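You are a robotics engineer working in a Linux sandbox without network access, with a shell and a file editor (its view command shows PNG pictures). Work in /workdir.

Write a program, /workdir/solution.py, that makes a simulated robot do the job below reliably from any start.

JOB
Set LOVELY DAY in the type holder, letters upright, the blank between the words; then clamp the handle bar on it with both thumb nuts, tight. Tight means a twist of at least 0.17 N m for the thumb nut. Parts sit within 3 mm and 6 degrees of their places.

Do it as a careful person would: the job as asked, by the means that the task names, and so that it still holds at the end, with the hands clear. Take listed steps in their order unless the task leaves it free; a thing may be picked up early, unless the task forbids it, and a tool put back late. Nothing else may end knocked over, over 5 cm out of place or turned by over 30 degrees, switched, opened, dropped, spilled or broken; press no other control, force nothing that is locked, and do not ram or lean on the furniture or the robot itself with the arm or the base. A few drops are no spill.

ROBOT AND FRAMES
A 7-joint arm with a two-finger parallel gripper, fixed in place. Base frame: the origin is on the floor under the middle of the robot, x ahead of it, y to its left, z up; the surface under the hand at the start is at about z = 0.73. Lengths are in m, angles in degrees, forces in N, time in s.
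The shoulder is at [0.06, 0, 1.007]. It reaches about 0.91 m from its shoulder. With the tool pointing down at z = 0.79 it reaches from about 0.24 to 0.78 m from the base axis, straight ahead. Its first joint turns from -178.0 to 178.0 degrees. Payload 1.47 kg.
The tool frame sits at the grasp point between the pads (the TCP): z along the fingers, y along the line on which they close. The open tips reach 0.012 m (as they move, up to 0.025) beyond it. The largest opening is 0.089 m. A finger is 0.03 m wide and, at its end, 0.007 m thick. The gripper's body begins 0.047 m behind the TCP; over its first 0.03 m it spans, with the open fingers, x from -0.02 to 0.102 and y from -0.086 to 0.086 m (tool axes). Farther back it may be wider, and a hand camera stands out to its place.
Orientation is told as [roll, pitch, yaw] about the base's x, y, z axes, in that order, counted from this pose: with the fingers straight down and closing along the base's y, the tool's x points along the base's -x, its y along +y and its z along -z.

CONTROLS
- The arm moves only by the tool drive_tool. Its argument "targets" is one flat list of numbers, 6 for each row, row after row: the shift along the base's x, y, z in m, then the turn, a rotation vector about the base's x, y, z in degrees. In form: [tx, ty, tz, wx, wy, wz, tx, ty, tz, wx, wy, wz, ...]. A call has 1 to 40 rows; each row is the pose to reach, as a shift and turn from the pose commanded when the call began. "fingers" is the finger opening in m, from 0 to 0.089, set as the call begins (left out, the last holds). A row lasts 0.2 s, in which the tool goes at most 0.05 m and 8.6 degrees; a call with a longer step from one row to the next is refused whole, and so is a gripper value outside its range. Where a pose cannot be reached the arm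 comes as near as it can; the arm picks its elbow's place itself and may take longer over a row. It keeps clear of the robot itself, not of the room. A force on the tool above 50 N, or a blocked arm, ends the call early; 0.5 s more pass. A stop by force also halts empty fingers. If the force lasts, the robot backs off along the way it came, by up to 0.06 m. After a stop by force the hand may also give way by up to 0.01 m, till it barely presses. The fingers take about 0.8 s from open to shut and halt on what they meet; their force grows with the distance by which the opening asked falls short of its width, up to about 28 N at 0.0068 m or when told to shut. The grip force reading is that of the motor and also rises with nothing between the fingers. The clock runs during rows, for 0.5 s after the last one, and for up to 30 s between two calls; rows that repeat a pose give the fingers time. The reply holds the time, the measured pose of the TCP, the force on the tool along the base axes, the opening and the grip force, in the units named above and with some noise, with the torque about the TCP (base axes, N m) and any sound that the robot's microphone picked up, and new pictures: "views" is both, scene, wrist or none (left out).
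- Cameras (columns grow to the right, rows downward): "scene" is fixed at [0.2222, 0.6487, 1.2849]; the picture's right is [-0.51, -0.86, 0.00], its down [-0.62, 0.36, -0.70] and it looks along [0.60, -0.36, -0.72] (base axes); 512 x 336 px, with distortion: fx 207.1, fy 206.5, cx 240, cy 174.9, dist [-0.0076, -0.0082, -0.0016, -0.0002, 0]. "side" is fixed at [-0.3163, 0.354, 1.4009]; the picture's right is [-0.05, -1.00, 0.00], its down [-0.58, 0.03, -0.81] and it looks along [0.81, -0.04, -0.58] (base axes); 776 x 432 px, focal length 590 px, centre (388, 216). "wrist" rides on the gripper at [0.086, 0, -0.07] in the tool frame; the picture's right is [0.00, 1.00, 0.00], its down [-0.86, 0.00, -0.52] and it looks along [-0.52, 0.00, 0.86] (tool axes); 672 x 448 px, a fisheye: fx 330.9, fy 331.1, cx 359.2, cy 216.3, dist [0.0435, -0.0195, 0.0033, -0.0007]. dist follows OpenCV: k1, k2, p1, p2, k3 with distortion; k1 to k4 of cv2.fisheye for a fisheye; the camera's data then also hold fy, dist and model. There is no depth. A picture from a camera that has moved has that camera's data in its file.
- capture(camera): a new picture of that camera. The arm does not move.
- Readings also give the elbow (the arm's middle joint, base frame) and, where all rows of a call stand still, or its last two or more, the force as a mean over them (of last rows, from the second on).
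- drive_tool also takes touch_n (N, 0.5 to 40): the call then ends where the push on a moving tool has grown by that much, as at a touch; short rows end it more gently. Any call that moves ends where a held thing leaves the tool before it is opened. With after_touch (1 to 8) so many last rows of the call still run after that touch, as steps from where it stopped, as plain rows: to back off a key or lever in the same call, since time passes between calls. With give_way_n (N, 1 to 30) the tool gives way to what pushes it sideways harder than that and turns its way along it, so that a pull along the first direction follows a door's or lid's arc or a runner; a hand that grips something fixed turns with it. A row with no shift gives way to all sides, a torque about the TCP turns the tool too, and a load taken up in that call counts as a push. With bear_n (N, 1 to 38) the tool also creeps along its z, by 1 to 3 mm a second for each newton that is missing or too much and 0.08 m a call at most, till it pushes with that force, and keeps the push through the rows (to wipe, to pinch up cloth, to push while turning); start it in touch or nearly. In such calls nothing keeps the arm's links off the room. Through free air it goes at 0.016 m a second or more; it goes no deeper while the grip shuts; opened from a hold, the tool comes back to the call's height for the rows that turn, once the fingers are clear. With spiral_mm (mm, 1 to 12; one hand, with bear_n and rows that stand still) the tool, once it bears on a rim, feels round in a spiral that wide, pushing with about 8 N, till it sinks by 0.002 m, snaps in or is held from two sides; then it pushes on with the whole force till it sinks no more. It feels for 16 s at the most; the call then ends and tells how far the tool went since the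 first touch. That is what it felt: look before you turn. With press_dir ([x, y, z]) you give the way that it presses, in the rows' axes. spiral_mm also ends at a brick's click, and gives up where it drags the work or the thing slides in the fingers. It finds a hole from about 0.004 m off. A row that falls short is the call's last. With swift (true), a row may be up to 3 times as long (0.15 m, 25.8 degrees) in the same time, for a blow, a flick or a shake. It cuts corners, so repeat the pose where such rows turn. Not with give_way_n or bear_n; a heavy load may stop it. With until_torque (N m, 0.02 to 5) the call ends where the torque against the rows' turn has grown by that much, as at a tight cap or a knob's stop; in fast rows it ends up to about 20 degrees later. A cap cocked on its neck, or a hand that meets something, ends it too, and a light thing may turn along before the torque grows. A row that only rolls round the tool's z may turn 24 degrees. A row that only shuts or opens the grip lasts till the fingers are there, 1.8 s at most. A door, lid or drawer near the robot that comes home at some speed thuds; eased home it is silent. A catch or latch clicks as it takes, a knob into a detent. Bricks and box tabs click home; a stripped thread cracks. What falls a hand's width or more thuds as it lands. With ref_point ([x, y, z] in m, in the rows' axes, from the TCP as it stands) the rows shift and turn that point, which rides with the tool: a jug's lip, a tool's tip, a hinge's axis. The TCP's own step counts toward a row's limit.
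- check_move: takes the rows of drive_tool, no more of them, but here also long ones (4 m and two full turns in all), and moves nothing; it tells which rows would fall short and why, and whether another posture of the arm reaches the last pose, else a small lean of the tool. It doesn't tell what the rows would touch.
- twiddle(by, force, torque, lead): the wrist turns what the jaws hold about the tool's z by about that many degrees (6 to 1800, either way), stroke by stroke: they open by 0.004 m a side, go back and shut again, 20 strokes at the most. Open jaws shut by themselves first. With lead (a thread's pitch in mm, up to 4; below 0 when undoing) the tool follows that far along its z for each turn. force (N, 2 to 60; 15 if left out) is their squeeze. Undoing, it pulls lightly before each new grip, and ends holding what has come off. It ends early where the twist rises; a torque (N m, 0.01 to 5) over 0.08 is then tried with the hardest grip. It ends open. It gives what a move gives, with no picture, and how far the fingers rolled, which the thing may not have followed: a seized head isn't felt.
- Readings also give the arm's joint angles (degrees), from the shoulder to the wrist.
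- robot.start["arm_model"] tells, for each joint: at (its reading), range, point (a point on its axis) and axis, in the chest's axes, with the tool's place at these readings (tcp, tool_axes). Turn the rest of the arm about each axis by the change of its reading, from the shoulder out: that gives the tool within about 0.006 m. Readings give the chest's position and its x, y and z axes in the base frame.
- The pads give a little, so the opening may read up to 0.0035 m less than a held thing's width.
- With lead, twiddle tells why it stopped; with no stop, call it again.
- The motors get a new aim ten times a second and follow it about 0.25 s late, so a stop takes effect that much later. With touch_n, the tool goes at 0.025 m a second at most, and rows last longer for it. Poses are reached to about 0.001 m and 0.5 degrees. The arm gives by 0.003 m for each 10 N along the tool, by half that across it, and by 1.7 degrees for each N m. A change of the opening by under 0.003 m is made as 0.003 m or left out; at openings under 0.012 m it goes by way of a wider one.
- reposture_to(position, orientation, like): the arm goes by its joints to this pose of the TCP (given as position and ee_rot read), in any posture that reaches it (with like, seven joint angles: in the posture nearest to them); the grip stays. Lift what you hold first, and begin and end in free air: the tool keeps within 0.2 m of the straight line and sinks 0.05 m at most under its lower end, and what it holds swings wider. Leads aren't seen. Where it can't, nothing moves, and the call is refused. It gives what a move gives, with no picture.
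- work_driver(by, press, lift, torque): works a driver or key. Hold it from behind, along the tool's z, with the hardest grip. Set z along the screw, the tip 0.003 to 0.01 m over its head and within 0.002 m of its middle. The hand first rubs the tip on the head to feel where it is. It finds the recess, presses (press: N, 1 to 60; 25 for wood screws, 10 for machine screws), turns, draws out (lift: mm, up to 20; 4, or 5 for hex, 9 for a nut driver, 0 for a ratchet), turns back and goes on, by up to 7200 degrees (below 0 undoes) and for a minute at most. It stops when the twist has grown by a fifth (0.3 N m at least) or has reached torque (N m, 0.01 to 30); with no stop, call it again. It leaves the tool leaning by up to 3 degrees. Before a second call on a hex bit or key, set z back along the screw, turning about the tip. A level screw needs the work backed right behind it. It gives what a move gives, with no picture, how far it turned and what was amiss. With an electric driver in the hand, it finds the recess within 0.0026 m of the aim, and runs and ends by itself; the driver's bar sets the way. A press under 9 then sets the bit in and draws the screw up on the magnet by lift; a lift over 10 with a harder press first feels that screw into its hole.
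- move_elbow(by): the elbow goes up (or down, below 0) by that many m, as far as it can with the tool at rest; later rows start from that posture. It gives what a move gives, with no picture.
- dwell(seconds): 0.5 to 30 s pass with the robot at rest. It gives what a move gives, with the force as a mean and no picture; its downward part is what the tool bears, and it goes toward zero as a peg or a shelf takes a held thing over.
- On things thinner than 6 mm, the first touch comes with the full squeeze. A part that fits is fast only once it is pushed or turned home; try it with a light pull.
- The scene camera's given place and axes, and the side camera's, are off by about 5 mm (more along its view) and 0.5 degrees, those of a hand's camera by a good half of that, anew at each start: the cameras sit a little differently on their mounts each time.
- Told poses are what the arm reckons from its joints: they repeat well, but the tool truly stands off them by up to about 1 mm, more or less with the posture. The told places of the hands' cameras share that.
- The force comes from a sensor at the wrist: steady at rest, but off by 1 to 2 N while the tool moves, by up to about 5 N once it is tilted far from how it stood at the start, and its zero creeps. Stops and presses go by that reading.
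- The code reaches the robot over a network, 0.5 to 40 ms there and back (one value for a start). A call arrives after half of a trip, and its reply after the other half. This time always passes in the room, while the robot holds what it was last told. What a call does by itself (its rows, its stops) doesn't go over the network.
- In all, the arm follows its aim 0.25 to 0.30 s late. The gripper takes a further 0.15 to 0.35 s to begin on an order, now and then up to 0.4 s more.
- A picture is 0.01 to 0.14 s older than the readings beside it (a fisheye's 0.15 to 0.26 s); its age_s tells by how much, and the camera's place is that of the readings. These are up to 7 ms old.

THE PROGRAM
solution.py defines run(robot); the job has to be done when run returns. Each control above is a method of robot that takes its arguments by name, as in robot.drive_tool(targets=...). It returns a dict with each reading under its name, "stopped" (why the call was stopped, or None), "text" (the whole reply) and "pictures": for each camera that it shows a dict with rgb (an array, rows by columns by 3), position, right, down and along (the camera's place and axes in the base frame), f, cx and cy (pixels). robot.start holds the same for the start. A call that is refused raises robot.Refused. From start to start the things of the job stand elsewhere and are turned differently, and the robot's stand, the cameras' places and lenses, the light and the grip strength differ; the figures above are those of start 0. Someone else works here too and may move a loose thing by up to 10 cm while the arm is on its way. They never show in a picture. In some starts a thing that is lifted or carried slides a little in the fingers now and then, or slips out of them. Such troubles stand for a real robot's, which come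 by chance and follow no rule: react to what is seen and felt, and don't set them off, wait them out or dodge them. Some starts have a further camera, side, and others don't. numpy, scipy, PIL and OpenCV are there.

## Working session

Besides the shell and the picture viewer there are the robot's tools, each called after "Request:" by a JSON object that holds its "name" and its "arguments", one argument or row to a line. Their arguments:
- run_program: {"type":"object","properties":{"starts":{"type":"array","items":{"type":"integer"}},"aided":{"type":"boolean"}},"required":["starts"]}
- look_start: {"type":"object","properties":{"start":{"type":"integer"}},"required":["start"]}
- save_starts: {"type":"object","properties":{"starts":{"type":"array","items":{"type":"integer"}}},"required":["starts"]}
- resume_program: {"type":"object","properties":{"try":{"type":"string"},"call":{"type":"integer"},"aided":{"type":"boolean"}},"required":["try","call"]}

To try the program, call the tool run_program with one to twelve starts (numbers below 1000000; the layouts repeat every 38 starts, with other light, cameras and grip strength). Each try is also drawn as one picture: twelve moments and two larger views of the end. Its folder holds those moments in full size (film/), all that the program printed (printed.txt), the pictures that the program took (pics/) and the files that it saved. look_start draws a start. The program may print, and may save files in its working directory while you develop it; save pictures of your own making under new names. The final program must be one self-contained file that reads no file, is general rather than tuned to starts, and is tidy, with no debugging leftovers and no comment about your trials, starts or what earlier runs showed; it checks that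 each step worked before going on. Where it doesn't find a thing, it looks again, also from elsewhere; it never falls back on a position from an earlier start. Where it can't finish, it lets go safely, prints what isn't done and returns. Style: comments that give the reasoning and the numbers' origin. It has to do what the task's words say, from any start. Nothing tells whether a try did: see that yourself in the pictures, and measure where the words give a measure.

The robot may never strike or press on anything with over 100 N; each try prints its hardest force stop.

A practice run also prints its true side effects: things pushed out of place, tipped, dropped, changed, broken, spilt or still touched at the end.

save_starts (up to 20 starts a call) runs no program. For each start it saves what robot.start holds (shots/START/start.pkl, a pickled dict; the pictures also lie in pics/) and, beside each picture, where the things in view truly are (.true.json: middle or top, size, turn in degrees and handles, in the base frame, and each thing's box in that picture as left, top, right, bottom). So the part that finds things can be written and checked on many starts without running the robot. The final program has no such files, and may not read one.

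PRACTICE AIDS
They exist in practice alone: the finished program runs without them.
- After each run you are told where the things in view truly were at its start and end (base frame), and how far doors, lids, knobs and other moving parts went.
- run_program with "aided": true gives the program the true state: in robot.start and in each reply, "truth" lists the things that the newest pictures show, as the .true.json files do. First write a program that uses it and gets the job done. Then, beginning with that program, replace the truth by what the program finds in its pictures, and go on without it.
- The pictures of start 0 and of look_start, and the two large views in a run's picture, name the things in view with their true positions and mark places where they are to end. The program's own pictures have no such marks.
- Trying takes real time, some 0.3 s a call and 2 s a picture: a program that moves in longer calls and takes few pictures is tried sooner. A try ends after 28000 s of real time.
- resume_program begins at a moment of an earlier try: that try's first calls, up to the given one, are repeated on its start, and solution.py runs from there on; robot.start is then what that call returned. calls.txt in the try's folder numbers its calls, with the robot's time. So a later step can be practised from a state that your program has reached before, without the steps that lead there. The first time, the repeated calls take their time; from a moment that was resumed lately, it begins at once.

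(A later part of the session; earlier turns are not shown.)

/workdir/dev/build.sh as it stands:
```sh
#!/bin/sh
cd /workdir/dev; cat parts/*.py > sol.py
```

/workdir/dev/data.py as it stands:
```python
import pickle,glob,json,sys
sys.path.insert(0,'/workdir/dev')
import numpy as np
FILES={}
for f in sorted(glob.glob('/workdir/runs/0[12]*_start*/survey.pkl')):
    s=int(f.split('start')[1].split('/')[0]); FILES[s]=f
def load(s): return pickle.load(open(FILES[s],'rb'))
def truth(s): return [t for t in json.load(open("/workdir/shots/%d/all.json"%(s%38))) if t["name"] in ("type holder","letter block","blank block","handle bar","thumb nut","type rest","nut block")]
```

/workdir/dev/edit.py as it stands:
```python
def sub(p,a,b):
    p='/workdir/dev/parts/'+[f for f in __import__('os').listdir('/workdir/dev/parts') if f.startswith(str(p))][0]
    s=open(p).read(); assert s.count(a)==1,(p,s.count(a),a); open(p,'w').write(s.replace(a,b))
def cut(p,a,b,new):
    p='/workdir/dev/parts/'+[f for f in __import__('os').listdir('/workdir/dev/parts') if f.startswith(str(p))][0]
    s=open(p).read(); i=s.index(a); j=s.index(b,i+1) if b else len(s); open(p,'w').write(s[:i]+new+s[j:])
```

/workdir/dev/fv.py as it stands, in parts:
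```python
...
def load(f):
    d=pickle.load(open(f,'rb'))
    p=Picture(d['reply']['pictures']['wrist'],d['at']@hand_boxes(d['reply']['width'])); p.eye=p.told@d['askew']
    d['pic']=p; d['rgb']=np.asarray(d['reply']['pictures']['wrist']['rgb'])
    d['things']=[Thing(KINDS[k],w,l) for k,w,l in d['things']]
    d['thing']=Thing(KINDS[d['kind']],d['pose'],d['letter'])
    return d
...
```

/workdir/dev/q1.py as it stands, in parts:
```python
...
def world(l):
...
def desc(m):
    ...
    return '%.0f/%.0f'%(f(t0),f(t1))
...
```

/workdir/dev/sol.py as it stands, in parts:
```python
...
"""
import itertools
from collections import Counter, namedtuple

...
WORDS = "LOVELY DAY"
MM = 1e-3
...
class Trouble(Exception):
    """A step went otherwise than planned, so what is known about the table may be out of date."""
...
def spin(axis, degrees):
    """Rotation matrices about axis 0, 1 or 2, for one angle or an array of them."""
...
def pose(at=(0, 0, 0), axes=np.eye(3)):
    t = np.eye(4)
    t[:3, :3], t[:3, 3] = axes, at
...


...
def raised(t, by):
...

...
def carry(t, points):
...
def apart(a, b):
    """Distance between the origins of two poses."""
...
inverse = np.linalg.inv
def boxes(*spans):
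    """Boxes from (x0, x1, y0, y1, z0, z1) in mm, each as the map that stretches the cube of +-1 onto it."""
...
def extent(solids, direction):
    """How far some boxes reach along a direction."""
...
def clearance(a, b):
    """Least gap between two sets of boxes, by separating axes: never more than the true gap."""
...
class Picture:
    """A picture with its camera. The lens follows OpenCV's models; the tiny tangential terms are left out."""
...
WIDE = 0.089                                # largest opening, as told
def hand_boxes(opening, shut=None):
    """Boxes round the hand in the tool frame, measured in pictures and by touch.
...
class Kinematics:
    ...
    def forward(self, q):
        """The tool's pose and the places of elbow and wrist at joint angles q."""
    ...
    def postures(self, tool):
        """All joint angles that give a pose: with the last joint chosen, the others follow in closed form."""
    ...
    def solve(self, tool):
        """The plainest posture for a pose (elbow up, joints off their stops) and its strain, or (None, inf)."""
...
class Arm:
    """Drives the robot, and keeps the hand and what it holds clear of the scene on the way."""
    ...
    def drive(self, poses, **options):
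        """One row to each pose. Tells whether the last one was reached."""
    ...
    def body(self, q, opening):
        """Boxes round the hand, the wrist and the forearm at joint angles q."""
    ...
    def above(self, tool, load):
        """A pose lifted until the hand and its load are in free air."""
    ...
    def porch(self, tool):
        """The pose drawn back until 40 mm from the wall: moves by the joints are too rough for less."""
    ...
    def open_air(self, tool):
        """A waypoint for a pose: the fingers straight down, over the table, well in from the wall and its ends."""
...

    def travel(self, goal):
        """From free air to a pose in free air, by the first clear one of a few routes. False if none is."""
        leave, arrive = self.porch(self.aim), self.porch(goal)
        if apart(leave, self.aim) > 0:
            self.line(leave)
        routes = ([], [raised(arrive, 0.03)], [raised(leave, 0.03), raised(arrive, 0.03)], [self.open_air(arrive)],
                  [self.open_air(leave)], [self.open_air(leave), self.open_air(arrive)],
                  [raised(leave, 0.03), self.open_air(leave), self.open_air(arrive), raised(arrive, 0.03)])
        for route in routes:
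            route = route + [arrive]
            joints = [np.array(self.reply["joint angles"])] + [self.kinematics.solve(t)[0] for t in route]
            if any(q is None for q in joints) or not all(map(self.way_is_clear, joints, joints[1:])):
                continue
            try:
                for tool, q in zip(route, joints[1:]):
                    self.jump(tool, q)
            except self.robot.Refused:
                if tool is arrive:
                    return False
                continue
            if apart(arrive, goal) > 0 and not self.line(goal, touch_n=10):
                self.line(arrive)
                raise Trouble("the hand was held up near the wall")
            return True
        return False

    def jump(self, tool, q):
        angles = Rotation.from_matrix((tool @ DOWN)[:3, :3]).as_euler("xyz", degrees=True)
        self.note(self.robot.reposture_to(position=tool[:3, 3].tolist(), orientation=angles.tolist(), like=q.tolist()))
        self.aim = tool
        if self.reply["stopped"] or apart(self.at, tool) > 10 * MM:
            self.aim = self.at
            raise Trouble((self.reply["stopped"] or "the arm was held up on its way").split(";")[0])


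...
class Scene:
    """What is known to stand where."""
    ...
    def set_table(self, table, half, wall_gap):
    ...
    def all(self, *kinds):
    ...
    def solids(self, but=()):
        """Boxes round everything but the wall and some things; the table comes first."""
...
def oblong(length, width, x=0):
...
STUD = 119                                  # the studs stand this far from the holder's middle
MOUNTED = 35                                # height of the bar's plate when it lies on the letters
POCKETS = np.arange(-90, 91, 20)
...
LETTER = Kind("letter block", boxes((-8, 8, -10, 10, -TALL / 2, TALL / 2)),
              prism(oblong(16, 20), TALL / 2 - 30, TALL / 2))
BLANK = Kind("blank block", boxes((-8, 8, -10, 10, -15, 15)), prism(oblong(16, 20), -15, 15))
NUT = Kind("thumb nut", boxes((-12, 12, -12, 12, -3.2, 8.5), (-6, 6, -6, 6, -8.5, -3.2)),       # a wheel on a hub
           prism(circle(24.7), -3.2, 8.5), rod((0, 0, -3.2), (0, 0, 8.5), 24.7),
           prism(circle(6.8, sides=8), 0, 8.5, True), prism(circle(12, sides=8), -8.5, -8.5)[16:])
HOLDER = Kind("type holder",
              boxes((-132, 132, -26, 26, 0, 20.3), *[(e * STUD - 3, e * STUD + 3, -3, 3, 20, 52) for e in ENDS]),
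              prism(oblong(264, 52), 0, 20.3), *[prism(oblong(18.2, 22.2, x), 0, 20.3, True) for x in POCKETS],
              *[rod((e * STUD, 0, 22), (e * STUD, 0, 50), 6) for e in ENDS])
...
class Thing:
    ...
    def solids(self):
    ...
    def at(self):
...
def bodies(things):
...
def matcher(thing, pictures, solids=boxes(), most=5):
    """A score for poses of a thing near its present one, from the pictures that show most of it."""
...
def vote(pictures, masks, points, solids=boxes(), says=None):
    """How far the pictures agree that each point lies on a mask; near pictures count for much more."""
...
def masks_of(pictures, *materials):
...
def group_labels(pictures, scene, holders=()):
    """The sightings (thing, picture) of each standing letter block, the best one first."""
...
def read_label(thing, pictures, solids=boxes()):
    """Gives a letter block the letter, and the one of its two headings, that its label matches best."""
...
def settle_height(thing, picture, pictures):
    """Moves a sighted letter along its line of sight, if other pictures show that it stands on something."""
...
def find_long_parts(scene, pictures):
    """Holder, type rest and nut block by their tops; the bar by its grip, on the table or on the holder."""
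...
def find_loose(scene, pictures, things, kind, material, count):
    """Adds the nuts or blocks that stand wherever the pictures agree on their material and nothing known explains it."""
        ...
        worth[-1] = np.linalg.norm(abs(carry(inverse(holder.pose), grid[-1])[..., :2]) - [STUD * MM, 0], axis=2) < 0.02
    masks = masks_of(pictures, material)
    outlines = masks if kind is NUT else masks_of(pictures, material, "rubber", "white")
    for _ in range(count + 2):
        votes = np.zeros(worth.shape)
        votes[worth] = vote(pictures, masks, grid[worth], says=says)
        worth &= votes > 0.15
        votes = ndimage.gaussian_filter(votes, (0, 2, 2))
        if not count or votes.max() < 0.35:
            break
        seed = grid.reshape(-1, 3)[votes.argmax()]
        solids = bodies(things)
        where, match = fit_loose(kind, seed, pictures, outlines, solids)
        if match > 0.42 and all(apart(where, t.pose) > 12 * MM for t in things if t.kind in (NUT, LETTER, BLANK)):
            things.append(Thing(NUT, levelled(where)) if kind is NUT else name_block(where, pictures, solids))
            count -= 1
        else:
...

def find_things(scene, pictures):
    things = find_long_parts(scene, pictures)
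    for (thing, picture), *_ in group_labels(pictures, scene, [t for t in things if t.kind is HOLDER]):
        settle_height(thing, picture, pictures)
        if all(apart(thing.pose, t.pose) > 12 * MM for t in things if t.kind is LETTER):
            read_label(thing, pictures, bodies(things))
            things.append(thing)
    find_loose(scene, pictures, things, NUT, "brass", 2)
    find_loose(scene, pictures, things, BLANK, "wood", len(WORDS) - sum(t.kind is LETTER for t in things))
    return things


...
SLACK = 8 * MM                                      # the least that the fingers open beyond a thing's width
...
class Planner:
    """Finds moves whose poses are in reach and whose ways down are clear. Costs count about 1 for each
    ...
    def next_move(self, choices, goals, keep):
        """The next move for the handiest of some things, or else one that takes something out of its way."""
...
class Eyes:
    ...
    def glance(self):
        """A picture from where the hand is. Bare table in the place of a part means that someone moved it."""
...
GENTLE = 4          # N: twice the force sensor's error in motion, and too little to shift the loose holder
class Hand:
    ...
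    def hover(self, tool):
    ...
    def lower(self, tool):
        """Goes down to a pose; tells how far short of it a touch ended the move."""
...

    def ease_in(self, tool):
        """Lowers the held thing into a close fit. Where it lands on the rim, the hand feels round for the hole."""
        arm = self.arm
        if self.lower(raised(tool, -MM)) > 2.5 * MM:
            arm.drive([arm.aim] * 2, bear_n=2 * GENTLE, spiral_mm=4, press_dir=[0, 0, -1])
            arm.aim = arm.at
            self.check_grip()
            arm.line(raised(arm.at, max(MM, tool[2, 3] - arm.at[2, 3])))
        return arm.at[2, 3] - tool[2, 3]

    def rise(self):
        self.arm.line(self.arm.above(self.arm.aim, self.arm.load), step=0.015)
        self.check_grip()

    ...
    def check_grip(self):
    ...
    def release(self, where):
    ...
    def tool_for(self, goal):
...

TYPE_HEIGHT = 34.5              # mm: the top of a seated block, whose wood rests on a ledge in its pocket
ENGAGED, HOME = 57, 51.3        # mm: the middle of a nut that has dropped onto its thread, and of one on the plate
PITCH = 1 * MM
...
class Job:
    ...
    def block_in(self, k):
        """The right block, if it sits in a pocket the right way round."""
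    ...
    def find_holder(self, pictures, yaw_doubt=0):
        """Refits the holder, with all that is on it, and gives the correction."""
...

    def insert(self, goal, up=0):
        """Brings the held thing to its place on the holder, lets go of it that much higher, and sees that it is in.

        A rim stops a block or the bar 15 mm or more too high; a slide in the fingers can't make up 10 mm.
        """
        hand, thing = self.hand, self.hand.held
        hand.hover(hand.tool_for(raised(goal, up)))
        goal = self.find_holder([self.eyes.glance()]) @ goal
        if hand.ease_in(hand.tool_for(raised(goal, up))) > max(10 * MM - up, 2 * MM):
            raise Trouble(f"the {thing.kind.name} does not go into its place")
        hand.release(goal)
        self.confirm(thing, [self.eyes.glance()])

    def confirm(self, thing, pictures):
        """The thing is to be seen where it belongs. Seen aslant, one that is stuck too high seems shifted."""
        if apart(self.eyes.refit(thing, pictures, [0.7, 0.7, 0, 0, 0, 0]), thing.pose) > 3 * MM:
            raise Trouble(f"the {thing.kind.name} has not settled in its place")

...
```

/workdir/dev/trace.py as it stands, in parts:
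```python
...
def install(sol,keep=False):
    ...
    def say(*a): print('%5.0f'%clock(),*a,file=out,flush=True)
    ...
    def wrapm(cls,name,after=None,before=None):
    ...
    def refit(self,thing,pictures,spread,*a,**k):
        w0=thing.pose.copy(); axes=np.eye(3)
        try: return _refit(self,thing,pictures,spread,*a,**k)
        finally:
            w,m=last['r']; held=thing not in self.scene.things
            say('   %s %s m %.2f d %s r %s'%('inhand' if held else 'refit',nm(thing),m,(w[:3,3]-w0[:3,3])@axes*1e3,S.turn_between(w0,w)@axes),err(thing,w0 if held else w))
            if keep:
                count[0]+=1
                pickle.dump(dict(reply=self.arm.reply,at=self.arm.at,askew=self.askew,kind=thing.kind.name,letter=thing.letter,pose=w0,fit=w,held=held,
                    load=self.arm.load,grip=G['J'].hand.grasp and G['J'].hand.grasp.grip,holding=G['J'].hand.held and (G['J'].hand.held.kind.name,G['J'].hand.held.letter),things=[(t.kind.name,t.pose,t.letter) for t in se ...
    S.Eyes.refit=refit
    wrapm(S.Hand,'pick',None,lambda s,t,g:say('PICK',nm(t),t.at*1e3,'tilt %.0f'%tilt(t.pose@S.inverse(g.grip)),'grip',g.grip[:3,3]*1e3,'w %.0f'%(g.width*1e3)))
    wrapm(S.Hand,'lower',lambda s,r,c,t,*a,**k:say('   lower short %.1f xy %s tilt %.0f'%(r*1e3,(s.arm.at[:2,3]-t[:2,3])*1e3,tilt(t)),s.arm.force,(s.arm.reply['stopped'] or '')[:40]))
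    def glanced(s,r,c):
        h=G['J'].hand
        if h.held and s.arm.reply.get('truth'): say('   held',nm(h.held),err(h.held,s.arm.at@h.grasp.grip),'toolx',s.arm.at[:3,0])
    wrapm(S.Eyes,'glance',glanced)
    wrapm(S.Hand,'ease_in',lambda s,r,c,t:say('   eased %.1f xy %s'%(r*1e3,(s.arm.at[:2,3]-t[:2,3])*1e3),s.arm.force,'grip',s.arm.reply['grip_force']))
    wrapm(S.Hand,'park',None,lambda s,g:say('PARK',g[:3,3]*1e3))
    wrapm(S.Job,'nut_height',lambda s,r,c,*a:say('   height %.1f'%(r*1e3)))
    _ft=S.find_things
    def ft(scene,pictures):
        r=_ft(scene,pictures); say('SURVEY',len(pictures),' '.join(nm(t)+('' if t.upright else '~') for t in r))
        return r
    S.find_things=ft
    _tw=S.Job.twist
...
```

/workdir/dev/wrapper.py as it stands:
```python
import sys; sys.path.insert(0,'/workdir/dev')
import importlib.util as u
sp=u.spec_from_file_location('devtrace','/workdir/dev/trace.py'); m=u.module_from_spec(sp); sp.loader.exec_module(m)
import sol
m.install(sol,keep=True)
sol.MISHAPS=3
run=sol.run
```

```bash
cd /workdir/dev; export OMP_NUM_THREADS=1 OPENBLAS_NUM_THREADS=1; cat > q2.py <<'EOF'
"""offline: run the whole job's motions (kinematics only) on a fake robot, to test routes"""
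from q1 import *
import sol
class Sim:
    class Refused(Exception): pass
    def __init__(s,st): s.start=st
def rig(arm,log):
    K=arm.kinematics
    def setat(t,q=None):
        arm.at=arm.aim=t
        if q is None:
            Q=K.postures(t); q0=np.array(arm.reply['joint angles'])
            q=Q[np.argmin((abs(Q-q0)**2).sum(1))] if len(Q) else q0
        arm.reply=dict(arm.reply); arm.reply['joint angles']=q; arm.reply['stopped']=None
    def line(goal,**k): setat(goal); return True
    def jump(t,q): setat(t,q); log.append('j')
    arm.line=line; arm.jump=jump
    arm.robot.Refused=Sim.Refused
    return setat
def trial(l,seed):
    sc,arm=world(l); rng=np.random.default_rng(seed); pl=Planner(sc,arm); log=[]; rig(arm,log)
    th=sc.all(LETTER)[seed%9]; sc.things.remove(th)
    # drop it somewhere on its side
    for _ in range(200):
        ax=rng.integers(2); p=carry(sc.table,(rng.uniform(-.45,.45),rng.uniform(-.19,.17),0))
        w=pose(p+(10 if ax==0 else 8)*MM*Z,spin(2,rng.uniform(0,360))@spin(ax,90))
        if .3<np.hypot(*(p[:2]-[.06,0]))<.72 and clearance(w@LETTER.solids,sc.solids()[1:])>3*MM: break
    th.pose=w; sc.things.append(th); out=''
    for k in range(4):
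        try: m=pl.next_move([th],[],[])
        except Trouble as e: return 'NOPLAN %s'%(th.at*1e3)
        arm.width=m.grasp.width+SLACK; tool=m.thing.pose@inverse(m.grasp.grip); out+=' '+desc(m)
        if not arm.travel(arm.above(tool,boxes())): return out+' NOWAY to pick'
        arm.line(tool); sc.things.remove(m.thing); arm.load=m.grasp.grip@m.thing.kind.solids; arm.width=m.grasp.width
        arm.line(arm.above(tool,arm.load)); tool=m.goal@inverse(m.grasp.grip); log.clear()
        if not arm.travel(arm.above(tool,arm.load)): 
            return out+' NOWAY to put'
        out+=' j%d'%len(log)
        arm.line(tool); arm.load=boxes(); m.thing.pose=m.goal; sc.things.append(m.thing); arm.line(arm.above(tool,arm.load))
        if th.upright: return out
    return out+' LOOP'
def one(a):
    t0=time.time(); r=trial(*a); return '%s %.0fs %s'%(a,time.time()-t0,r)
if __name__=='__main__':
    n=int(sys.argv[1])
    with mp.Pool(2) as p:
        for r in p.imap(one,[(k%38,k) for k in range(n)]): print(r,flush=True)
EOF
time python q2.py 38
```

```text
(0, 0) 5s  0/0 j1 36/54 j5
(1, 1) 2s  36/54 j5
(2, 2) 6s  0/0 j1 36/54 j5
(3, 3) 3s  36/54 j5
(4, 4) 5s  12/12 j1 36/54 j1
(5, 5) 1s  36/54 j5
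(6, 6) 7s  0/0 j1 36/54 j5
(7, 7) 1s  36/54 j5
(8, 8) 3s  0/0 j1 36/54 j5
(9, 9) 6s  0/0 j1 36/54 j5
(10, 10) 1s  36/54 j1
(11, 11) 8s  0/0 j1 36/54 j3
(12, 12) 2s  36/54 j5
(13, 13) 2s  36/54 j5
(14, 14) 2s  45/45 j1
(15, 15) 4s  0/0 j1 36/54 j2
(16, 16) 3s  45/45 j2
(17, 17) 2s  36/54 j5
(18, 18) 1s  36/54 j5
(19, 19) 4s  0/0 j1 36/54 j3
(20, 20) 6s  0/0 j1 36/54 j5
(21, 21) 7s  0/0 j1 36/54 j1
(22, 22) 5s  0/0 j1 36/54 j2
(23, 23) 2s  36/54 NOWAY to put
(24, 24) 2s  36/54 j5
(25, 25) 3s  0/0 j1 36/54 j3
(26, 26) 5s  0/0 j1 36/54 j5
(27, 27) 2s  36/54 j2
(28, 28) 2s  45/45 j1
(29, 29) 2s  36/54 j5
(30, 30) 5s  0/0 j1 36/54 j5
(31, 31) 4s  0/0 j1 36/54 j3
(32, 32) 2s  36/54 j5
(33, 33) 3s  36/54 j5
(34, 34) 3s  36/54 j5
(35, 35) 2s  36/54 j2
(36, 36) 6s  12/12 j2 36/54 j2
(37, 37) 3s  36/54 j1
real	1m8.283s
user	2m9.192s
sys	0m2.621s
```

```bash
cd /workdir/dev; export OMP_NUM_THREADS=1 OPENBLAS_NUM_THREADS=1; cat > t12.py <<'EOF'
from q2 import *
import sol
def wic(self, first, last):
    solids = self.scene.solids(); r=[]
    for q in np.linspace(first, last, int(abs(last - first).max() / 4) + 3)[1:-1]:
        moving = np.concatenate([self.body(q, self.width), self.kinematics.forward(q)[0] @ self.load])
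        r.append((-extent(moving, -Z)-self.scene.sky, clearance(moving, solids), clearance(moving, self.scene.wall)))
    r=np.min(r,0)*1e3; ok=r[0]>-6 and r[1]>6 and r[2]>22
    print('  ',np.round(first),np.round(last),r,ok)
    return ok
sol.Arm.way_is_clear=wic
print(trial(23,23)); print(trial(5,5))
EOF
python t12.py
```

```text
   [  71.  -18.   -1.  123.   -0.   75. -110.] [-7. 33.  3. 96. 24. 79. 34.] [  6.1  56.2 157. ] True
   [-7. 33.  4. 96. 23. 79. 35.] [ 15.  20.  -1. 161.  14. -55.   0.] [-105.9  -35.9  295.8] False
   [-7. 33.  4. 96. 23. 79. 35.] [ 15.  12.  -1. 162.  16. -48.  -2.] [-80.5 -10.5 294.5] False
   [-7. 33.  4. 96. 23. 79. 35.] [-7. 30.  2. 95. 23. 83. 36.] [ 15.   81.9 294.5] True
   [-7. 30.  2. 95. 23. 83. 36.] [ 15.  12.  -1. 162.  16. -48.  -2.] [-67.9   2.1 291.9] False
   [-7. 33.  4. 96. 23. 79. 35.] [ 25.   9.  -0. 118.   0.  53.  24.] [  1.3  61.5 195.8] True
   [ 25.   9.  -0. 118.   0.  53.  24.] [ 15.  20.  -1. 161.  14. -55.   0.] [-33.4  23.8 187.1] False
   [-7. 33.  4. 96. 23. 79. 35.] [ 23.   9.   0. 117.  -0.  54.  72.] [  0.8  61.5 213.7] True
   [ 23.   9.   0. 117.  -0.  54.  72.] [ 15.  20.  -1. 161.  14. -55.   0.] [-34.3  26.  211.2] False
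   [-7. 33.  4. 96. 23. 79. 35.] [ 23.   9.   0. 117.  -0.  54.  72.] [  0.8  61.5 213.7] True
   [ 23.   9.   0. 117.  -0.  54.  72.] [ 25.   9.  -0. 118.   0.  53.  24.] [ 50.1  86.6 190.2] True
   [ 25.   9.  -0. 118.   0.  53.  24.] [ 15.  20.  -1. 161.  14. -55.   0.] [-33.4  23.8 187.1] False
   [-7. 33.  4. 96. 23. 79. 35.] [-7. 30.  2. 95. 23. 83. 36.] [ 15.   81.9 294.5] True
   [-7. 30.  2. 95. 23. 83. 36.] [ 23.   9.   0. 117.  -0.  54.  72.] [ 25.9  72.2 213.9] True
   [ 23.   9.   0. 117.  -0.  54.  72.] [ 25.   9.  -0. 118.   0.  53.  24.] [ 50.1  86.6 190.2] True
   [ 25.   9.  -0. 118.   0.  53.  24.] [ 15.  12.  -1. 162.  16. -48.  -2.] [ -8.6  47.  187.7] False
 36/54 NOWAY to put
   [  69.  -22.    1.  131.    0.   71. -110.] [ 92.  61.  -5.  49. -25.  90. -54.] [ 14.5  56.  205.7] True
   [ 92.  61.  -5.  49. -26.  91. -54.] [ 83.  27.   1. 144.  -7. -45.   1.] [-96.1 -26.1 213.2] False
   [ 92.  61.  -5.  49. -26.  91. -54.] [ 83.  21.   1. 145.  -8. -40.   2.] [-72.1  -2.1 213.1] False
   [ 92.  61.  -5.  49. -26.  91. -54.] [ 92.  60.  -4.  46. -26.  94. -55.] [ 15.   45.7 217.9] True
   [ 92.  60.  -4.  46. -26.  94. -55.] [ 83.  21.   1. 145.  -8. -40.   2.] [-58.2  11.8 210.8] False
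   [ 92.  61.  -5.  49. -26.  91. -54.] [ 68.  20.   0. 102.  -0.  58. -22.] [  1.7  42.3 180.5] True
   [ 68.  20.   0. 102.  -0.  58. -22.] [ 83.  27.   1. 144.  -7. -45.   1.] [-24.4  25.3 187.9] False
   [ 92.  61.  -5.  49. -26.  91. -54.] [ 67.  20.   0. 103.  -0.  58. -80.] [  1.7  44.1 182. ] True
   [ 67.  20.   0. 103.  -0.  58. -80.] [ 83.  27.   1. 144.  -7. -45.   1.] [-25.5  22.7 208.6] False
   [ 92.  61.  -5.  49. -26.  91. -54.] [ 67.  20.   0. 103.  -0.  58. -80.] [  1.7  44.1 182. ] True
   [ 67.  20.   0. 103.  -0.  58. -80.] [ 68.  20.   0. 102.  -0.  58. -22.] [ 53.4  89.9 190.3] True
   [ 68.  20.   0. 102.  -0.  58. -22.] [ 83.  27.   1. 144.  -7. -45.   1.] [-24.4  25.3 187.9] False
   [ 92.  61.  -5.  49. -26.  91. -54.] [ 92.  60.  -4.  46. -26.  94. -55.] [ 15.   45.7 217.9] True
   [ 92.  60.  -4.  46. -26.  94. -55.] [ 67.  20.   0. 103.  -0.  58. -80.] [ 29.5  69.8 181.6] True
   [ 67.  20.   0. 103.  -0.  58. -80.] [ 68.  20.   0. 102.  -0.  58. -22.] [ 53.4  89.9 190.3] True
   [ 68.  20.   0. 102.  -0.  58. -22.] [ 83.  21.   1. 145.  -8. -40.   2.] [ -2.   42.7 188.5] True
   [ 83.  21.   1. 145.  -8. -40.   2.] [ 83.  27.   1. 144.  -7. -45.   1.] [ 10.1  80.1 340.1] True
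 36/54 j5
```

```bash
cd /workdir/dev; export OMP_NUM_THREADS=1 OPENBLAS_NUM_THREADS=1; cat > /tmp/e1.py <<'EOF'
import sys; sys.path.insert(0,'/workdir/dev')
from edit import *
sub(10,"import itertools\n","import functools\nimport itertools\n")
sub(30,"int(abs(last - first).max() / 4)","int(abs(np.subtract(last, first)).max() / 4)")
cut(30,"    def travel(self, goal):","    def jump(self",'''    def travel(self, goal):
        """From free air to a pose in free air, by as few stops as give a clear way. False if there is none."""
        leave, arrive = self.porch(self.aim), self.porch(goal)
        if self.kinematics.solve(arrive)[0] is None:
            return False
        if apart(leave, self.aim) > 0:
            self.line(leave)
        stops = [raised(leave, 0.03), raised(leave, 0.08), self.open_air(leave), self.open_air(arrive),
                 raised(arrive, 0.08), raised(arrive, 0.03), arrive]
        stops = [(tool, self.kinematics.solve(tool)[0]) for tool in stops]
        *stops, last = [(tool, tuple(q)) for tool, q in stops if q is not None]
        is_clear, refusals = functools.lru_cache(None)(self.way_is_clear), 0
        for route in ([*via, last] for count in range(5) for via in itertools.combinations(stops, count)):
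            joints = [tuple(self.reply["joint angles"])] + [q for _, q in route]
            if refusals < 3 and all(map(is_clear, joints, joints[1:])):
                try:
                    for tool, q in route:
                        self.jump(tool, q)
                except self.robot.Refused:
                    refusals += 1
                    continue
                if apart(arrive, goal) > 0 and not self.line(goal, touch_n=10):
                    self.line(arrive)
                    raise Trouble("the hand was held up near the wall")
                return True
        return False

''')
sub(30,"like=q.tolist()","like=list(map(float, q))")
cut(70,"    def ease_in(self, tool):","    def rise(self",'''    def press(self, **options):
        """Bears down for 1.2 s; tells how far the hand sank."""
        arm, height = self.arm, self.arm.at[2, 3]
        arm.drive([arm.aim] * 6, bear_n=2 * GENTLE, press_dir=[0, 0, -1], **options)
        arm.aim = arm.at
        self.check_grip()
        return height - arm.at[2, 3]

    def ease_in(self, tool):
        """Lowers a block into its pocket, which leaves it 0.6 mm of play, and tells how far it stays short.

        A block that only rubs goes on under a steady push. One that bears on the rim, 16 mm short, has to feel
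        round for the pocket; once it is in, that would only drag the holder along.
        """
        arm = self.arm
        if self.lower(raised(tool, -MM)) > 3.5 * MM:
            while arm.at[2, 3] > tool[2, 3] + 2.5 * MM and self.press() > MM:
                pass
            if arm.at[2, 3] > tool[2, 3] + 12 * MM:
                self.press(spiral_mm=4)
            arm.line(raised(arm.at, MM))
        return arm.at[2, 3] - tool[2, 3]

''')
EOF
python /tmp/e1.py; sh build.sh; python q2.py 38
```

```text
(0, 0) 5s  0/0 j1 36/54 j2
(1, 1) 2s  36/54 j3
(2, 2) 5s  0/0 j1 36/54 j3
(3, 3) 3s  36/54 j3
(4, 4) 7s  12/12 j1 36/54 j1
(5, 5) 1s  36/54 j3
(6, 6) 6s  0/0 j1 36/54 j3
(7, 7) 2s  36/54 j3
(8, 8) 3s  0/0 j1 36/54 j3
(9, 9) 5s  0/0 j1 36/54 j3
(10, 10) 1s  36/54 j1
(11, 11) 7s  0/0 j1 36/54 j2
(12, 12) 1s  36/54 j3
(13, 13) 2s  36/54 j3
(14, 14) 2s  45/45 j1
(15, 15) 4s  0/0 j1 36/54 j2
(16, 16) 3s  45/45 j2
(17, 17) 2s  36/54 j3
(18, 18) 2s  36/54 j3
(19, 19) 5s  0/0 j1 36/54 j2
(20, 20) 6s  0/0 j1 36/54 j3
(21, 21) 9s  0/0 j1 36/54 j1
(22, 22) 4s  0/0 j1 36/54 j2
(23, 23) 2s  36/54 j3
(24, 24) 2s  36/54 j3
(25, 25) 5s  0/0 j1 36/54 j2
(26, 26) 4s  0/0 j1 36/54 j2
(27, 27) 2s  36/54 j2
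(28, 28) 2s  45/45 j1
(29, 29) 2s  36/54 j3
(30, 30) 5s  0/0 j1 36/54 j3
(31, 31) 5s  0/0 j1 36/54 j2
(32, 32) 2s  36/54 j3
(33, 33) 2s  36/54 j2
(34, 34) 3s  36/54 j3
(35, 35) 2s  36/54 j2
(36, 36) 7s  12/12 j2 36/54 j2
(37, 37) 3s  36/54 j1
```

```bash
cd /workdir/dev; cat ../runs/028_start44/pics/252_wrist.json; ls ../runs/028_start44/pics | grep png | tr '\n' ' '; cat p2.py | head -30; cat data.py
```

```text
{"position": [0.25, 0.5374, 0.9837], "right": [-0.708, -0.7062, 0.0001], "down": [-0.5773, 0.5789, 0.5759], "along": [-0.4067, 0.4076, -0.8176], "f": 330.9, "cx": 359.2, "cy": 216.3, "fy": 331.1, "dist": [0.0435, -0.0195, 0.0033, -0.0007], "model": "fisheye", "age_s": 0.246}000_scene.png 000_side.png 000_wrist.png 004_wrist.png 006_wrist.png 009_wrist.png 011_wrist.png 013_wrist.png 016_wrist.png 019_wrist.png 021_wrist.png 024_wrist.png 026_wrist.png 029_wrist.png 031_wrist.png 034_wrist.png 037_wrist.png 039_wrist.png 042_wrist.png 044_wrist.png 048_wrist.png 055_wrist.png 060_wrist.png 063_wrist.png 070_wrist.png 075_wrist.png 079_wrist.png 088_wrist.png 093_wrist.png 096_wrist.png 102_wrist.png 107_wrist.png 110_wrist.png 116_wrist.png 121_wrist.png 125_wrist.png 130_wrist.png 135_wrist.png 138_wrist.png 144_wrist.png 149_wrist.png 152_wrist.png 158_wrist.png 162_wrist.png 166_wrist.png 171_wrist.png 179_wrist.png 184_wrist.png 186_wrist.png 188_wrist.png 191_wrist.png 193_wrist.png 195_wrist.png 197_wrist.png 199_wrist.png 202_wrist.png 204_wrist.png 206_wrist.png 208_wrist.png 210_wrist.png 212_wrist.png 215_wrist.png 222_wrist.png 224_wrist.png 226_wrist.png 228_wrist.png 230_wrist.png 233_wrist.png 235_wrist.png 237_wrist.png 239_wrist.png 241_wrist.png 243_wrist.png 245_wrist.png 248_wrist.png 250_wrist.png 252_wrist.png import sys,time; sys.path.insert(0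,'/workdir/dev')
from data import *; from sol import *; from mont import mont
def prep(s):
    d=load(s); sc=Scene(); sc.set_table(*d['table'],-.01)
    return d,sc,[Picture(p,p['tool']@hand_boxes(p['width'])) for p in d['shots'][2:]]
if __name__=='__main__':
  for s in map(int,sys.argv[1:]):
    d,sc,P=prep(s); t0=time.time()
    S=[x for p in P for x in sight_labels(p,sc)]
    print(s,len(S),'%.1fs'%(time.time()-t0))
    T=[t for t in truth(s) if t['name']=='letter block']; rows={}
    for th,p,m in S:
        dd=[np.hypot(*(th.at[:2]-t['centre'][:2])) for t in T]; j=np.argmin(dd)
        rows.setdefault(j if dd[j]<.012 else -1,[]).append('%s%.2f/%.0f/%.0f'%(th.letter,m,dd[j]*1e3,wrap(heading(th.pose[:3,0])-T[j]['yaw'])))
    for j in range(-1,len(T)): print('  ',j,T[j]['tilt'] if j>=0 else '',' '.join(rows.get(j,[])))
import pickle,glob,json,sys
sys.path.insert(0,'/workdir/dev')
import numpy as np
FILES={}
for f in sorted(glob.glob('/workdir/runs/0[12]*_start*/survey.pkl')):
    s=int(f.split('start')[1].split('/')[0]); FILES[s]=f
def load(s): return pickle.load(open(FILES[s],'rb'))
def truth(s): return [t for t in json.load(open("/workdir/shots/%d/all.json"%(s%38))) if t["name"] in ("type holder","letter block","blank block","handle bar","thumb nut","type rest","nut block")]
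```

```bash
cd /workdir/dev; export OMP_NUM_THREADS=1 OPENBLAS_NUM_THREADS=1; cat > rp.py <<'EOF'
"""load wrist pictures from a run's pics folder"""
import sys,json,glob,pickle,time; sys.path.insert(0,'/workdir/dev')
from sol import *
from PIL import Image
np.set_printoptions(precision=2,suppress=True,linewidth=200)
MOUNT=pose((0.086,0,-0.07),Rotation.from_matrix(np.transpose([[0,1,0],[-.856,0,-.517],[-.517,0,.856]])).as_matrix())
def pics(run,lo,hi,askew=None):
    if askew is None: askew=pickle.load(open('/workdir/runs/%s/fit001.pkl'%run,'rb'))['askew']
    out=[]
    for f in sorted(glob.glob('/workdir/runs/%s/pics/*_wrist.png'%run)):
        n=int(f.split('/')[-1].split('_')[0])
        if lo<=n<=hi:
            d=json.load(open(f[:-3]+'json')); d['rgb']=np.array(Image.open(f).convert('RGB'))
            p=Picture(d); p.hand=p.told@inverse(MOUNT)@hand_boxes(WIDE); p.eye=p.told@askew; p.rgb=d['rgb']; out.append(p)
    return out
def scene_of(s):
    f=[k for k in range(s%38,80,38) if glob.glob('/workdir/dev/cache/all%d.pkl'%k)][0]
    A,tb,half,T=pickle.load(open('/workdir/dev/cache/all%d.pkl'%f,'rb')); sc=Scene(); sc.set_table(tb,half,.013); return sc
def nm(t): return (t.letter or {'letter block':'?','blank block':'_'}.get(t.kind.name,t.kind.name.split()[-1]))+('' if t.upright else '~')
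EOF
cat > t12.py <<'EOF'
from rp import *
for run,s,lo,hi in (('028_start44',44,184,215),('028_start39',39,82,118),('028_start39',39,125,175)):
    P=pics(run,lo,hi); sc=scene_of(s); print(run,len(P))
    things=find_long_parts(sc,P); h=things[0]
    for x in POCKETS:
        b=Thing(BLANK,h.pose@pose((x*MM,0,19.5*MM))); top=carry(b.pose,np.c_[oblong(10,14),np.full(4,15)]*MM)
        print(x,vote(P,masks_of(P,'wood'),top),'%.2f'%matcher(b,P)(b.pose[None])[0])
EOF
python t12.py
```

```text
028_start44 15
-90 [0.   0.22 0.02 0.  ] 0.26
-70 [0. 0. 0. 0.] 0.59
-50 [0. 0. 0. 0.] 0.62
-30 [0.97 0.96 0.96 0.97] 0.59
-10 [0. 0. 0. 0.] 0.63
10 [0. 0. 0. 0.] 0.64
30 [0. 0. 0. 0.] 0.63
50 [0. 0. 0. 0.] 0.63
70 [0. 0. 0. 0.] 0.63
90 [0. 0. 0. 0.] 0.60
028_start39 9
-90 [0.   0.   0.31 0.21] 0.48
-70 [0.   0.   0.25 0.26] 0.49
-50 [0.3  0.   0.19 0.56] 0.35
-30 [0.36 0.   0.   0.05] 0.27
-10 [0. 0. 0. 0.] 0.26
10 [0. 0. 0. 0.] 0.26
30 [0. 0. 0. 0.] 0.25
50 [0. 0. 0. 0.] 0.26
70 [0. 0. 0. 0.] 0.27
90 [0. 0. 0. 0.] 0.25
028_start39 17
-90 [0. 0. 0. 0.] 0.44
-70 [0.   0.   0.03 0.02] 0.46
-50 [0.   0.   0.14 0.05] 0.48
-30 [0.   0.   0.03 0.22] 0.40
-10 [0.24 0.18 0.21 0.06] 0.28
10 [0.19 0.22 0.25 0.21] 0.22
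30 [0. 0. 0. 0.] 0.23
50 [0. 0. 0. 0.] 0.27
70 [0. 0. 0. 0.] 0.36
90 [0. 0. 0. 0.] 0.29
```

```bash
cd /workdir/dev; export OMP_NUM_THREADS=1 OPENBLAS_NUM_THREADS=1; cat > /tmp/e1.py <<'EOF'
import sys; sys.path.insert(0,'/workdir/dev')
from edit import *
cut(60,"def find_things(scene, pictures):",None,'''def find_seated_blank(pictures, holder):
    """Between letters, little of the blank shows but its top, so each pocket is searched for that."""
    seats = [holder.pose @ pose(np.array([x, 0, TYPE_HEIGHT - 15]) * MM) for x in POCKETS]
    top = np.c_[oblong(10, 14), np.full(4, 15)] * MM
    return [Thing(BLANK, seat) for seat in seats
            if vote(pictures, masks_of(pictures, "wood"), carry(seat, top)).min() > 0.6]


def find_things(scene, pictures):
    things = find_long_parts(scene, pictures)
    holders = [t for t in things if t.kind is HOLDER]
    for (thing, picture), *_ in group_labels(pictures, scene, holders):
        settle_height(thing, picture, pictures)
        if all(apart(thing.pose, t.pose) > 12 * MM for t in things if t.kind is LETTER):
            read_label(thing, pictures, bodies(things))
            things.append(thing)
    for holder in holders:
        things += find_seated_blank(pictures, holder)
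    find_loose(scene, pictures, things, NUT, "brass", 2)
    find_loose(scene, pictures, things, BLANK, "wood", len(WORDS) - sum(t.kind in (LETTER, BLANK) for t in things))
    return things


''')
sub(60,"        if not count or votes.max() < 0.35:","        if count <= 0 or votes.max() < 0.35:")
sub(80,"TYPE_HEIGHT = 34.5              # mm: the top of a seated block, whose wood rests on a ledge in its pocket\n","")
sub(50,"MOUNTED = 35 ","TYPE_HEIGHT = 34.5                          # the top of a block that is seated in its pocket\nMOUNTED = 35 ")
cut(70,"    def ease_in(self, tool):","    def rise(self",'''    def ease_in(self, tool, up):
        """Lowers a block into its pocket, which leaves it 0.6 mm of play, to a height over the tool's pose at home.

        A block that only rubs goes on under a steady push. One that bears on the rim, 16 mm short, has to feel
        round for the pocket; once it is in, that would only drag the holder along.
        """
        def short():
            return self.arm.at[2, 3] - tool[2, 3]

        if self.lower(raised(tool, up - MM)) > 3 * MM:
            while short() > up + 2 * MM and self.press() > MM:
                pass
            if short() > 13.3 * MM:
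                self.press(spiral_mm=4)
            if short() > 13.3 * MM:
                raise Trouble(f"the {self.held.kind.name} does not go into its pocket")
            self.arm.line(raised(self.arm.at, MM))

''')
cut(80,"    def insert(self, goal, up=0):","    def confirm(self",'''    def insert(self, goal, up=0):
        """Brings the held thing to its place on the holder, lets go of it that much higher, and sees that it is in."""
        hand, thing = self.hand, self.hand.held
        hand.hover(hand.tool_for(raised(goal, up)))
        goal = self.find_holder([self.eyes.glance()], yaw_doubt=0 if self.block_in(len(WORDS) - 1) else 0.3) @ goal
        if thing.kind in (LETTER, BLANK):
            hand.ease_in(hand.tool_for(goal), up)
        elif hand.lower(raised(hand.tool_for(goal), -MM)) > 10 * MM:
            raise Trouble(f"the {thing.kind.name} does not go into its place")
        hand.release(goal)
        self.confirm(thing, [self.eyes.glance()])

''')
p='/workdir/dev/trace.py'; s=open(p).read()
s=s.replace("""    wrapm(S.Hand,'ease_in',lambda s,r,c,t:say('   eased %.1f xy %s'%(r*1e3,(s.arm.at[:2,3]-t[:2,3])*1e3),s.arm.force,'grip',s.arm.reply['grip_force']))""",
"""    wrapm(S.Hand,'ease_in',lambda s,r,c,t,up:say('   eased %.1f up %.0f xy %s'%((s.arm.at[2,3]-t[2,3])*1e3,up*1e3,(s.arm.at[:2,3]-t[:2,3])*1e3),s.arm.force,'grip',s.arm.reply['grip_force']))
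    wrapm(S.Hand,'press',lambda s,r,c,**k:say('   PRESS',k,'sank %.1f'%(r*1e3),s.arm.force,(s.arm.reply['stopped'] or '')[:40]))
    _pi=S.Picture.__init__
    def pi(self,data,*a): _pi(self,data,*a); self.data=data
    S.Picture.__init__=pi""")
s=s.replace("""        r=_ft(scene,pictures); say(""","""        count[0]+=1
        if keep: pickle.dump(dict(table=scene.table,half=scene.half,pics=[(p.data,p.hand,p.eye) for p in pictures]),open('survey%03d.pkl'%count[0],'wb'))
        r=_ft(scene,pictures); say(""")
open(p,'w').write(s)
EOF
python /tmp/e1.py; sh build.sh; cp wrapper.py ../solution.py; cat > t12.py <<'EOF'
from rp import *
P=pics('028_start44',184,215); print([nm(t) for t in find_things(scene_of(44),P)])
EOF
python t12.py; df -h /workdir | tail -1; du -sh /workdir/runs
```

```text
['holder', 'rest', 'block', 'bar', 'L', 'O', 'Y', 'V', 'Y', 'E', 'D', 'A', 'L', '_', 'nut', 'nut']
/dev/vda        252G  3.1G   79G   4% /
1.5G	/workdir/runs
```

Request:
{"name": "run_program", "arguments": {
  "starts": [39,41,44],
  "aided": true
}}

```text
start 39: the program ran to its end; ended at 496 s after 246 calls; force stops 0; side effects: none; picture: runs/032_start39/film.png
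truly, at the start (base frame, m): type holder middle [0.562, 0.221, 0.756], turned -45.0 degrees; letter block middle [0.613, 0.321, 0.747], turned -59.0 degrees; letter block middle [0.347, 0.208, 0.747], turned 132.0 degrees; letter block middle [0.685, 0.094, 0.747], turned 80.0 degrees; blank block middle [0.266, 0.415, 0.745], turned 35.0 degrees; letter block middle [0.519, 0.183, 0.747], turned 141.0 degrees; letter block middle [0.366, 0.258, 0.747], turned 161.0 degrees; letter block middle [0.56, 0.111, 0.747], turned -180.0 degrees; letter block middle [0.554, 0.348, 0.747], turned 139.0 degrees; letter block middle [0.513, 0.491, 0.747], turned -179.0 degrees; letter block middle [0.538, 0.06, 0.747], turned -81.0 degrees; handle bar middle [0.74, 0.215, 0.757], turned 141.0 degrees; thumb nut middle [0.853, 0.058, 0.738], turned -133.0 degrees; thumb nut middle [0.602, -0.009, 0.738], turned 162.0 degrees; type rest middle [0.408, 0.391, 0.739], turned -45.0 degrees
truly, at the end (base frame, m): type holder middle [0.562, 0.221, 0.756], turned -45.0 degrees; letter block middle [0.613, 0.321, 0.747], turned -59.0 degrees; letter block middle [0.347, 0.208, 0.747], turned 132.0 degrees; letter block middle [0.541, 0.243, 0.748], turned -45.0 degrees; blank block middle [0.584, 0.2, 0.749], turned 135.0 degrees; letter block middle [0.498, 0.285, 0.748], turned -45.0 degrees; letter block middle [0.445, 0.108, 0.74], turned 137.0 degrees; letter block middle [0.513, 0.271, 0.748], turned -45.0 degrees; letter block middle [0.57, 0.214, 0.748], turned -45.0 degrees; letter block middle [0.527, 0.257, 0.748], turned -45.0 degrees; letter block middle [0.555, 0.228, 0.748], turned -45.0 degrees; handle bar middle [0.74, 0.215, 0.757], turned 141.0 degrees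; thumb nut middle [0.853, 0.058, 0.738], turned -133.0 degrees; thumb nut middle [0.602, -0.009, 0.738], turned 162.0 degrees; type rest middle [0.408, 0.391, 0.739], turned -45.0 degrees; nut block middle [0.744, 0.055, 0.741], turned -45.0 degrees
Looking again: the held thing left the tool.
Looking again: the held thing left the tool.
Looking again: the arm finds no way through the air.
Not done: setting the type, laying the handle bar on it, starting the thumb nuts, tightening them.

start 41: the program ran to its end; ended at 840 s after 451 calls; force stops 0; side effects: none; picture: runs/032_start41/film.png
truly, at the start (base frame, m): type holder middle [0.418, -0.138, 0.756], turned 129.0 degrees; letter block middle [0.298, 0.15, 0.747], turned 90.0 degrees; letter block middle [0.537, 0.019, 0.747], turned 3.0 degrees; letter block middle [0.347, 0.104, 0.747], turned -103.0 degrees; blank block middle [0.605, 0.212, 0.745], turned -35.0 degrees; letter block middle [0.569, -0.018, 0.747], turned -103.0 degrees; letter block middle [0.612, 0.009, 0.747], turned -15.0 degrees; letter block middle [0.359, 0.054, 0.747], turned 116.0 degrees; letter block middle [0.402, 0.027, 0.747], turned -65.0 degrees; letter block middle [0.633, 0.289, 0.747], turned -16.0 degrees; letter block middle [0.534, 0.311, 0.747], turned -172.0 degrees; handle bar middle [0.624, -0.194, 0.757], turned -94.0 degrees; thumb nut middle [0.54, -0.29, 0.738], turned -38.0 degrees; thumb nut middle [0.456, -0.43, 0.738], turned 159.0 degrees; nut block middle [0.465, -0.337, 0.741], turned -90.0 degrees; light switch rocker middle [0.686, -0.55, 1.143], turned to 7.0 degrees (shut -7.0, open 7.0)
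truly, at the end (base frame, m): type holder middle [0.417, -0.136, 0.756], turned 129.0 degrees; letter block middle [0.461, -0.19, 0.748], turned -51.0 degrees; letter block middle [0.423, -0.144, 0.748], turned -51.0 degrees; letter block middle [0.399, -0.113, 0.748], turned -51.0 degrees; blank block middle [0.436, -0.16, 0.749], turned 129.0 degrees; letter block middle [0.361, -0.066, 0.748], turned -51.0 degrees; letter block middle [0.449, -0.175, 0.748], turned -51.0 degrees; letter block middle [0.373, -0.082, 0.748], turned -51.0 degrees; letter block middle [0.474, -0.206, 0.748], turned -50.0 degrees; letter block middle [0.386, -0.097, 0.748], turned -51.0 degrees; letter block middle [0.411, -0.129, 0.748], turned -52.0 degrees; handle bar middle [0.417, -0.136, 0.793], turned 129.0 degrees; thumb nut middle [0.491, -0.228, 0.781], turned 166.0 degrees; thumb nut middle [0.343, -0.044, 0.783], turned -128.0 degrees; nut block middle [0.465, -0.337, 0.741], turned -90.0 degrees; type rest middle [0.465, 0.138, 0.739], turned -90.0 degrees
truly, parts that move: light switch rocker turns from -7 (shut) to 7 (open) degrees: 7 at the start, 7 to 7 on the way, 7 at the end
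Looking again: the held thing left the tool.
Looking again: the hand was held up beside a thumb nut.
Looking again: there is no room to turn a thumb nut.
Not done: tightening them.

start 44: the program ran to its end; ended at 756 s after 464 calls; force stops 0; side effects: none; picture: runs/032_start44/film.png
truly, at the start (base frame, m): type holder middle [0.513, 0.209, 0.756], turned -46.0 degrees; letter block middle [0.156, 0.392, 0.747], turned -173.0 degrees; letter block middle [0.443, 0.182, 0.747], turned -106.0 degrees; letter block middle [0.475, 0.332, 0.747], turned -52.0 degrees; blank block middle [0.385, 0.341, 0.745], turned -149.0 degrees; letter block middle [0.226, 0.255, 0.747], turned -140.0 degrees; letter block middle [0.624, 0.187, 0.747], turned -158.0 degrees; letter block middle [0.464, 0.05, 0.747], turned 48.0 degrees; letter block middle [0.35, 0.214, 0.747], turned 161.0 degrees; letter block middle [0.5, 0.447, 0.747], turned 164.0 degrees; letter block middle [0.096, 0.398, 0.747], turned -95.0 degrees; handle bar middle [0.544, 0.334, 0.757], turned -42.0 degrees; thumb nut middle [0.614, 0.376, 0.738], turned 157.0 degrees; thumb nut middle [0.513, 0.092, 0.738], turned 122.0 degrees; nut block middle [0.638, 0.09, 0.741], turned -45.0 degrees
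truly, at the end (base frame, m): type holder middle [0.513, 0.209, 0.756], turned -47.0 degrees; letter block middle [0.56, 0.158, 0.748], turned -47.0 degrees; letter block middle [0.574, 0.144, 0.748], turned -47.0 degrees; letter block middle [0.492, 0.231, 0.748], turned -47.0 degrees; blank block middle [0.533, 0.187, 0.749], turned -47.0 degrees; letter block middle [0.506, 0.216, 0.748], turned -47.0 degrees; letter block middle [0.546, 0.173, 0.748], turned -47.0 degrees; letter block middle [0.464, 0.26, 0.748], turned -47.0 degrees; letter block middle [0.519, 0.202, 0.748], turned -47.0 degrees; letter block middle [0.478, 0.245, 0.748], turned -47.0 degrees; letter block middle [0.451, 0.275, 0.748], turned -47.0 degrees; handle bar middle [0.513, 0.209, 0.792], turned 133.0 degrees; thumb nut middle [0.593, 0.123, 0.781], turned 120.0 degrees; thumb nut middle [0.432, 0.295, 0.781], turned 10.0 degrees; type rest middle [0.302, 0.426, 0.739], turned -45.0 degrees; nut block middle [0.638, 0.09, 0.741], turned -45.0 degrees
Done: the type is set and clamped.
```

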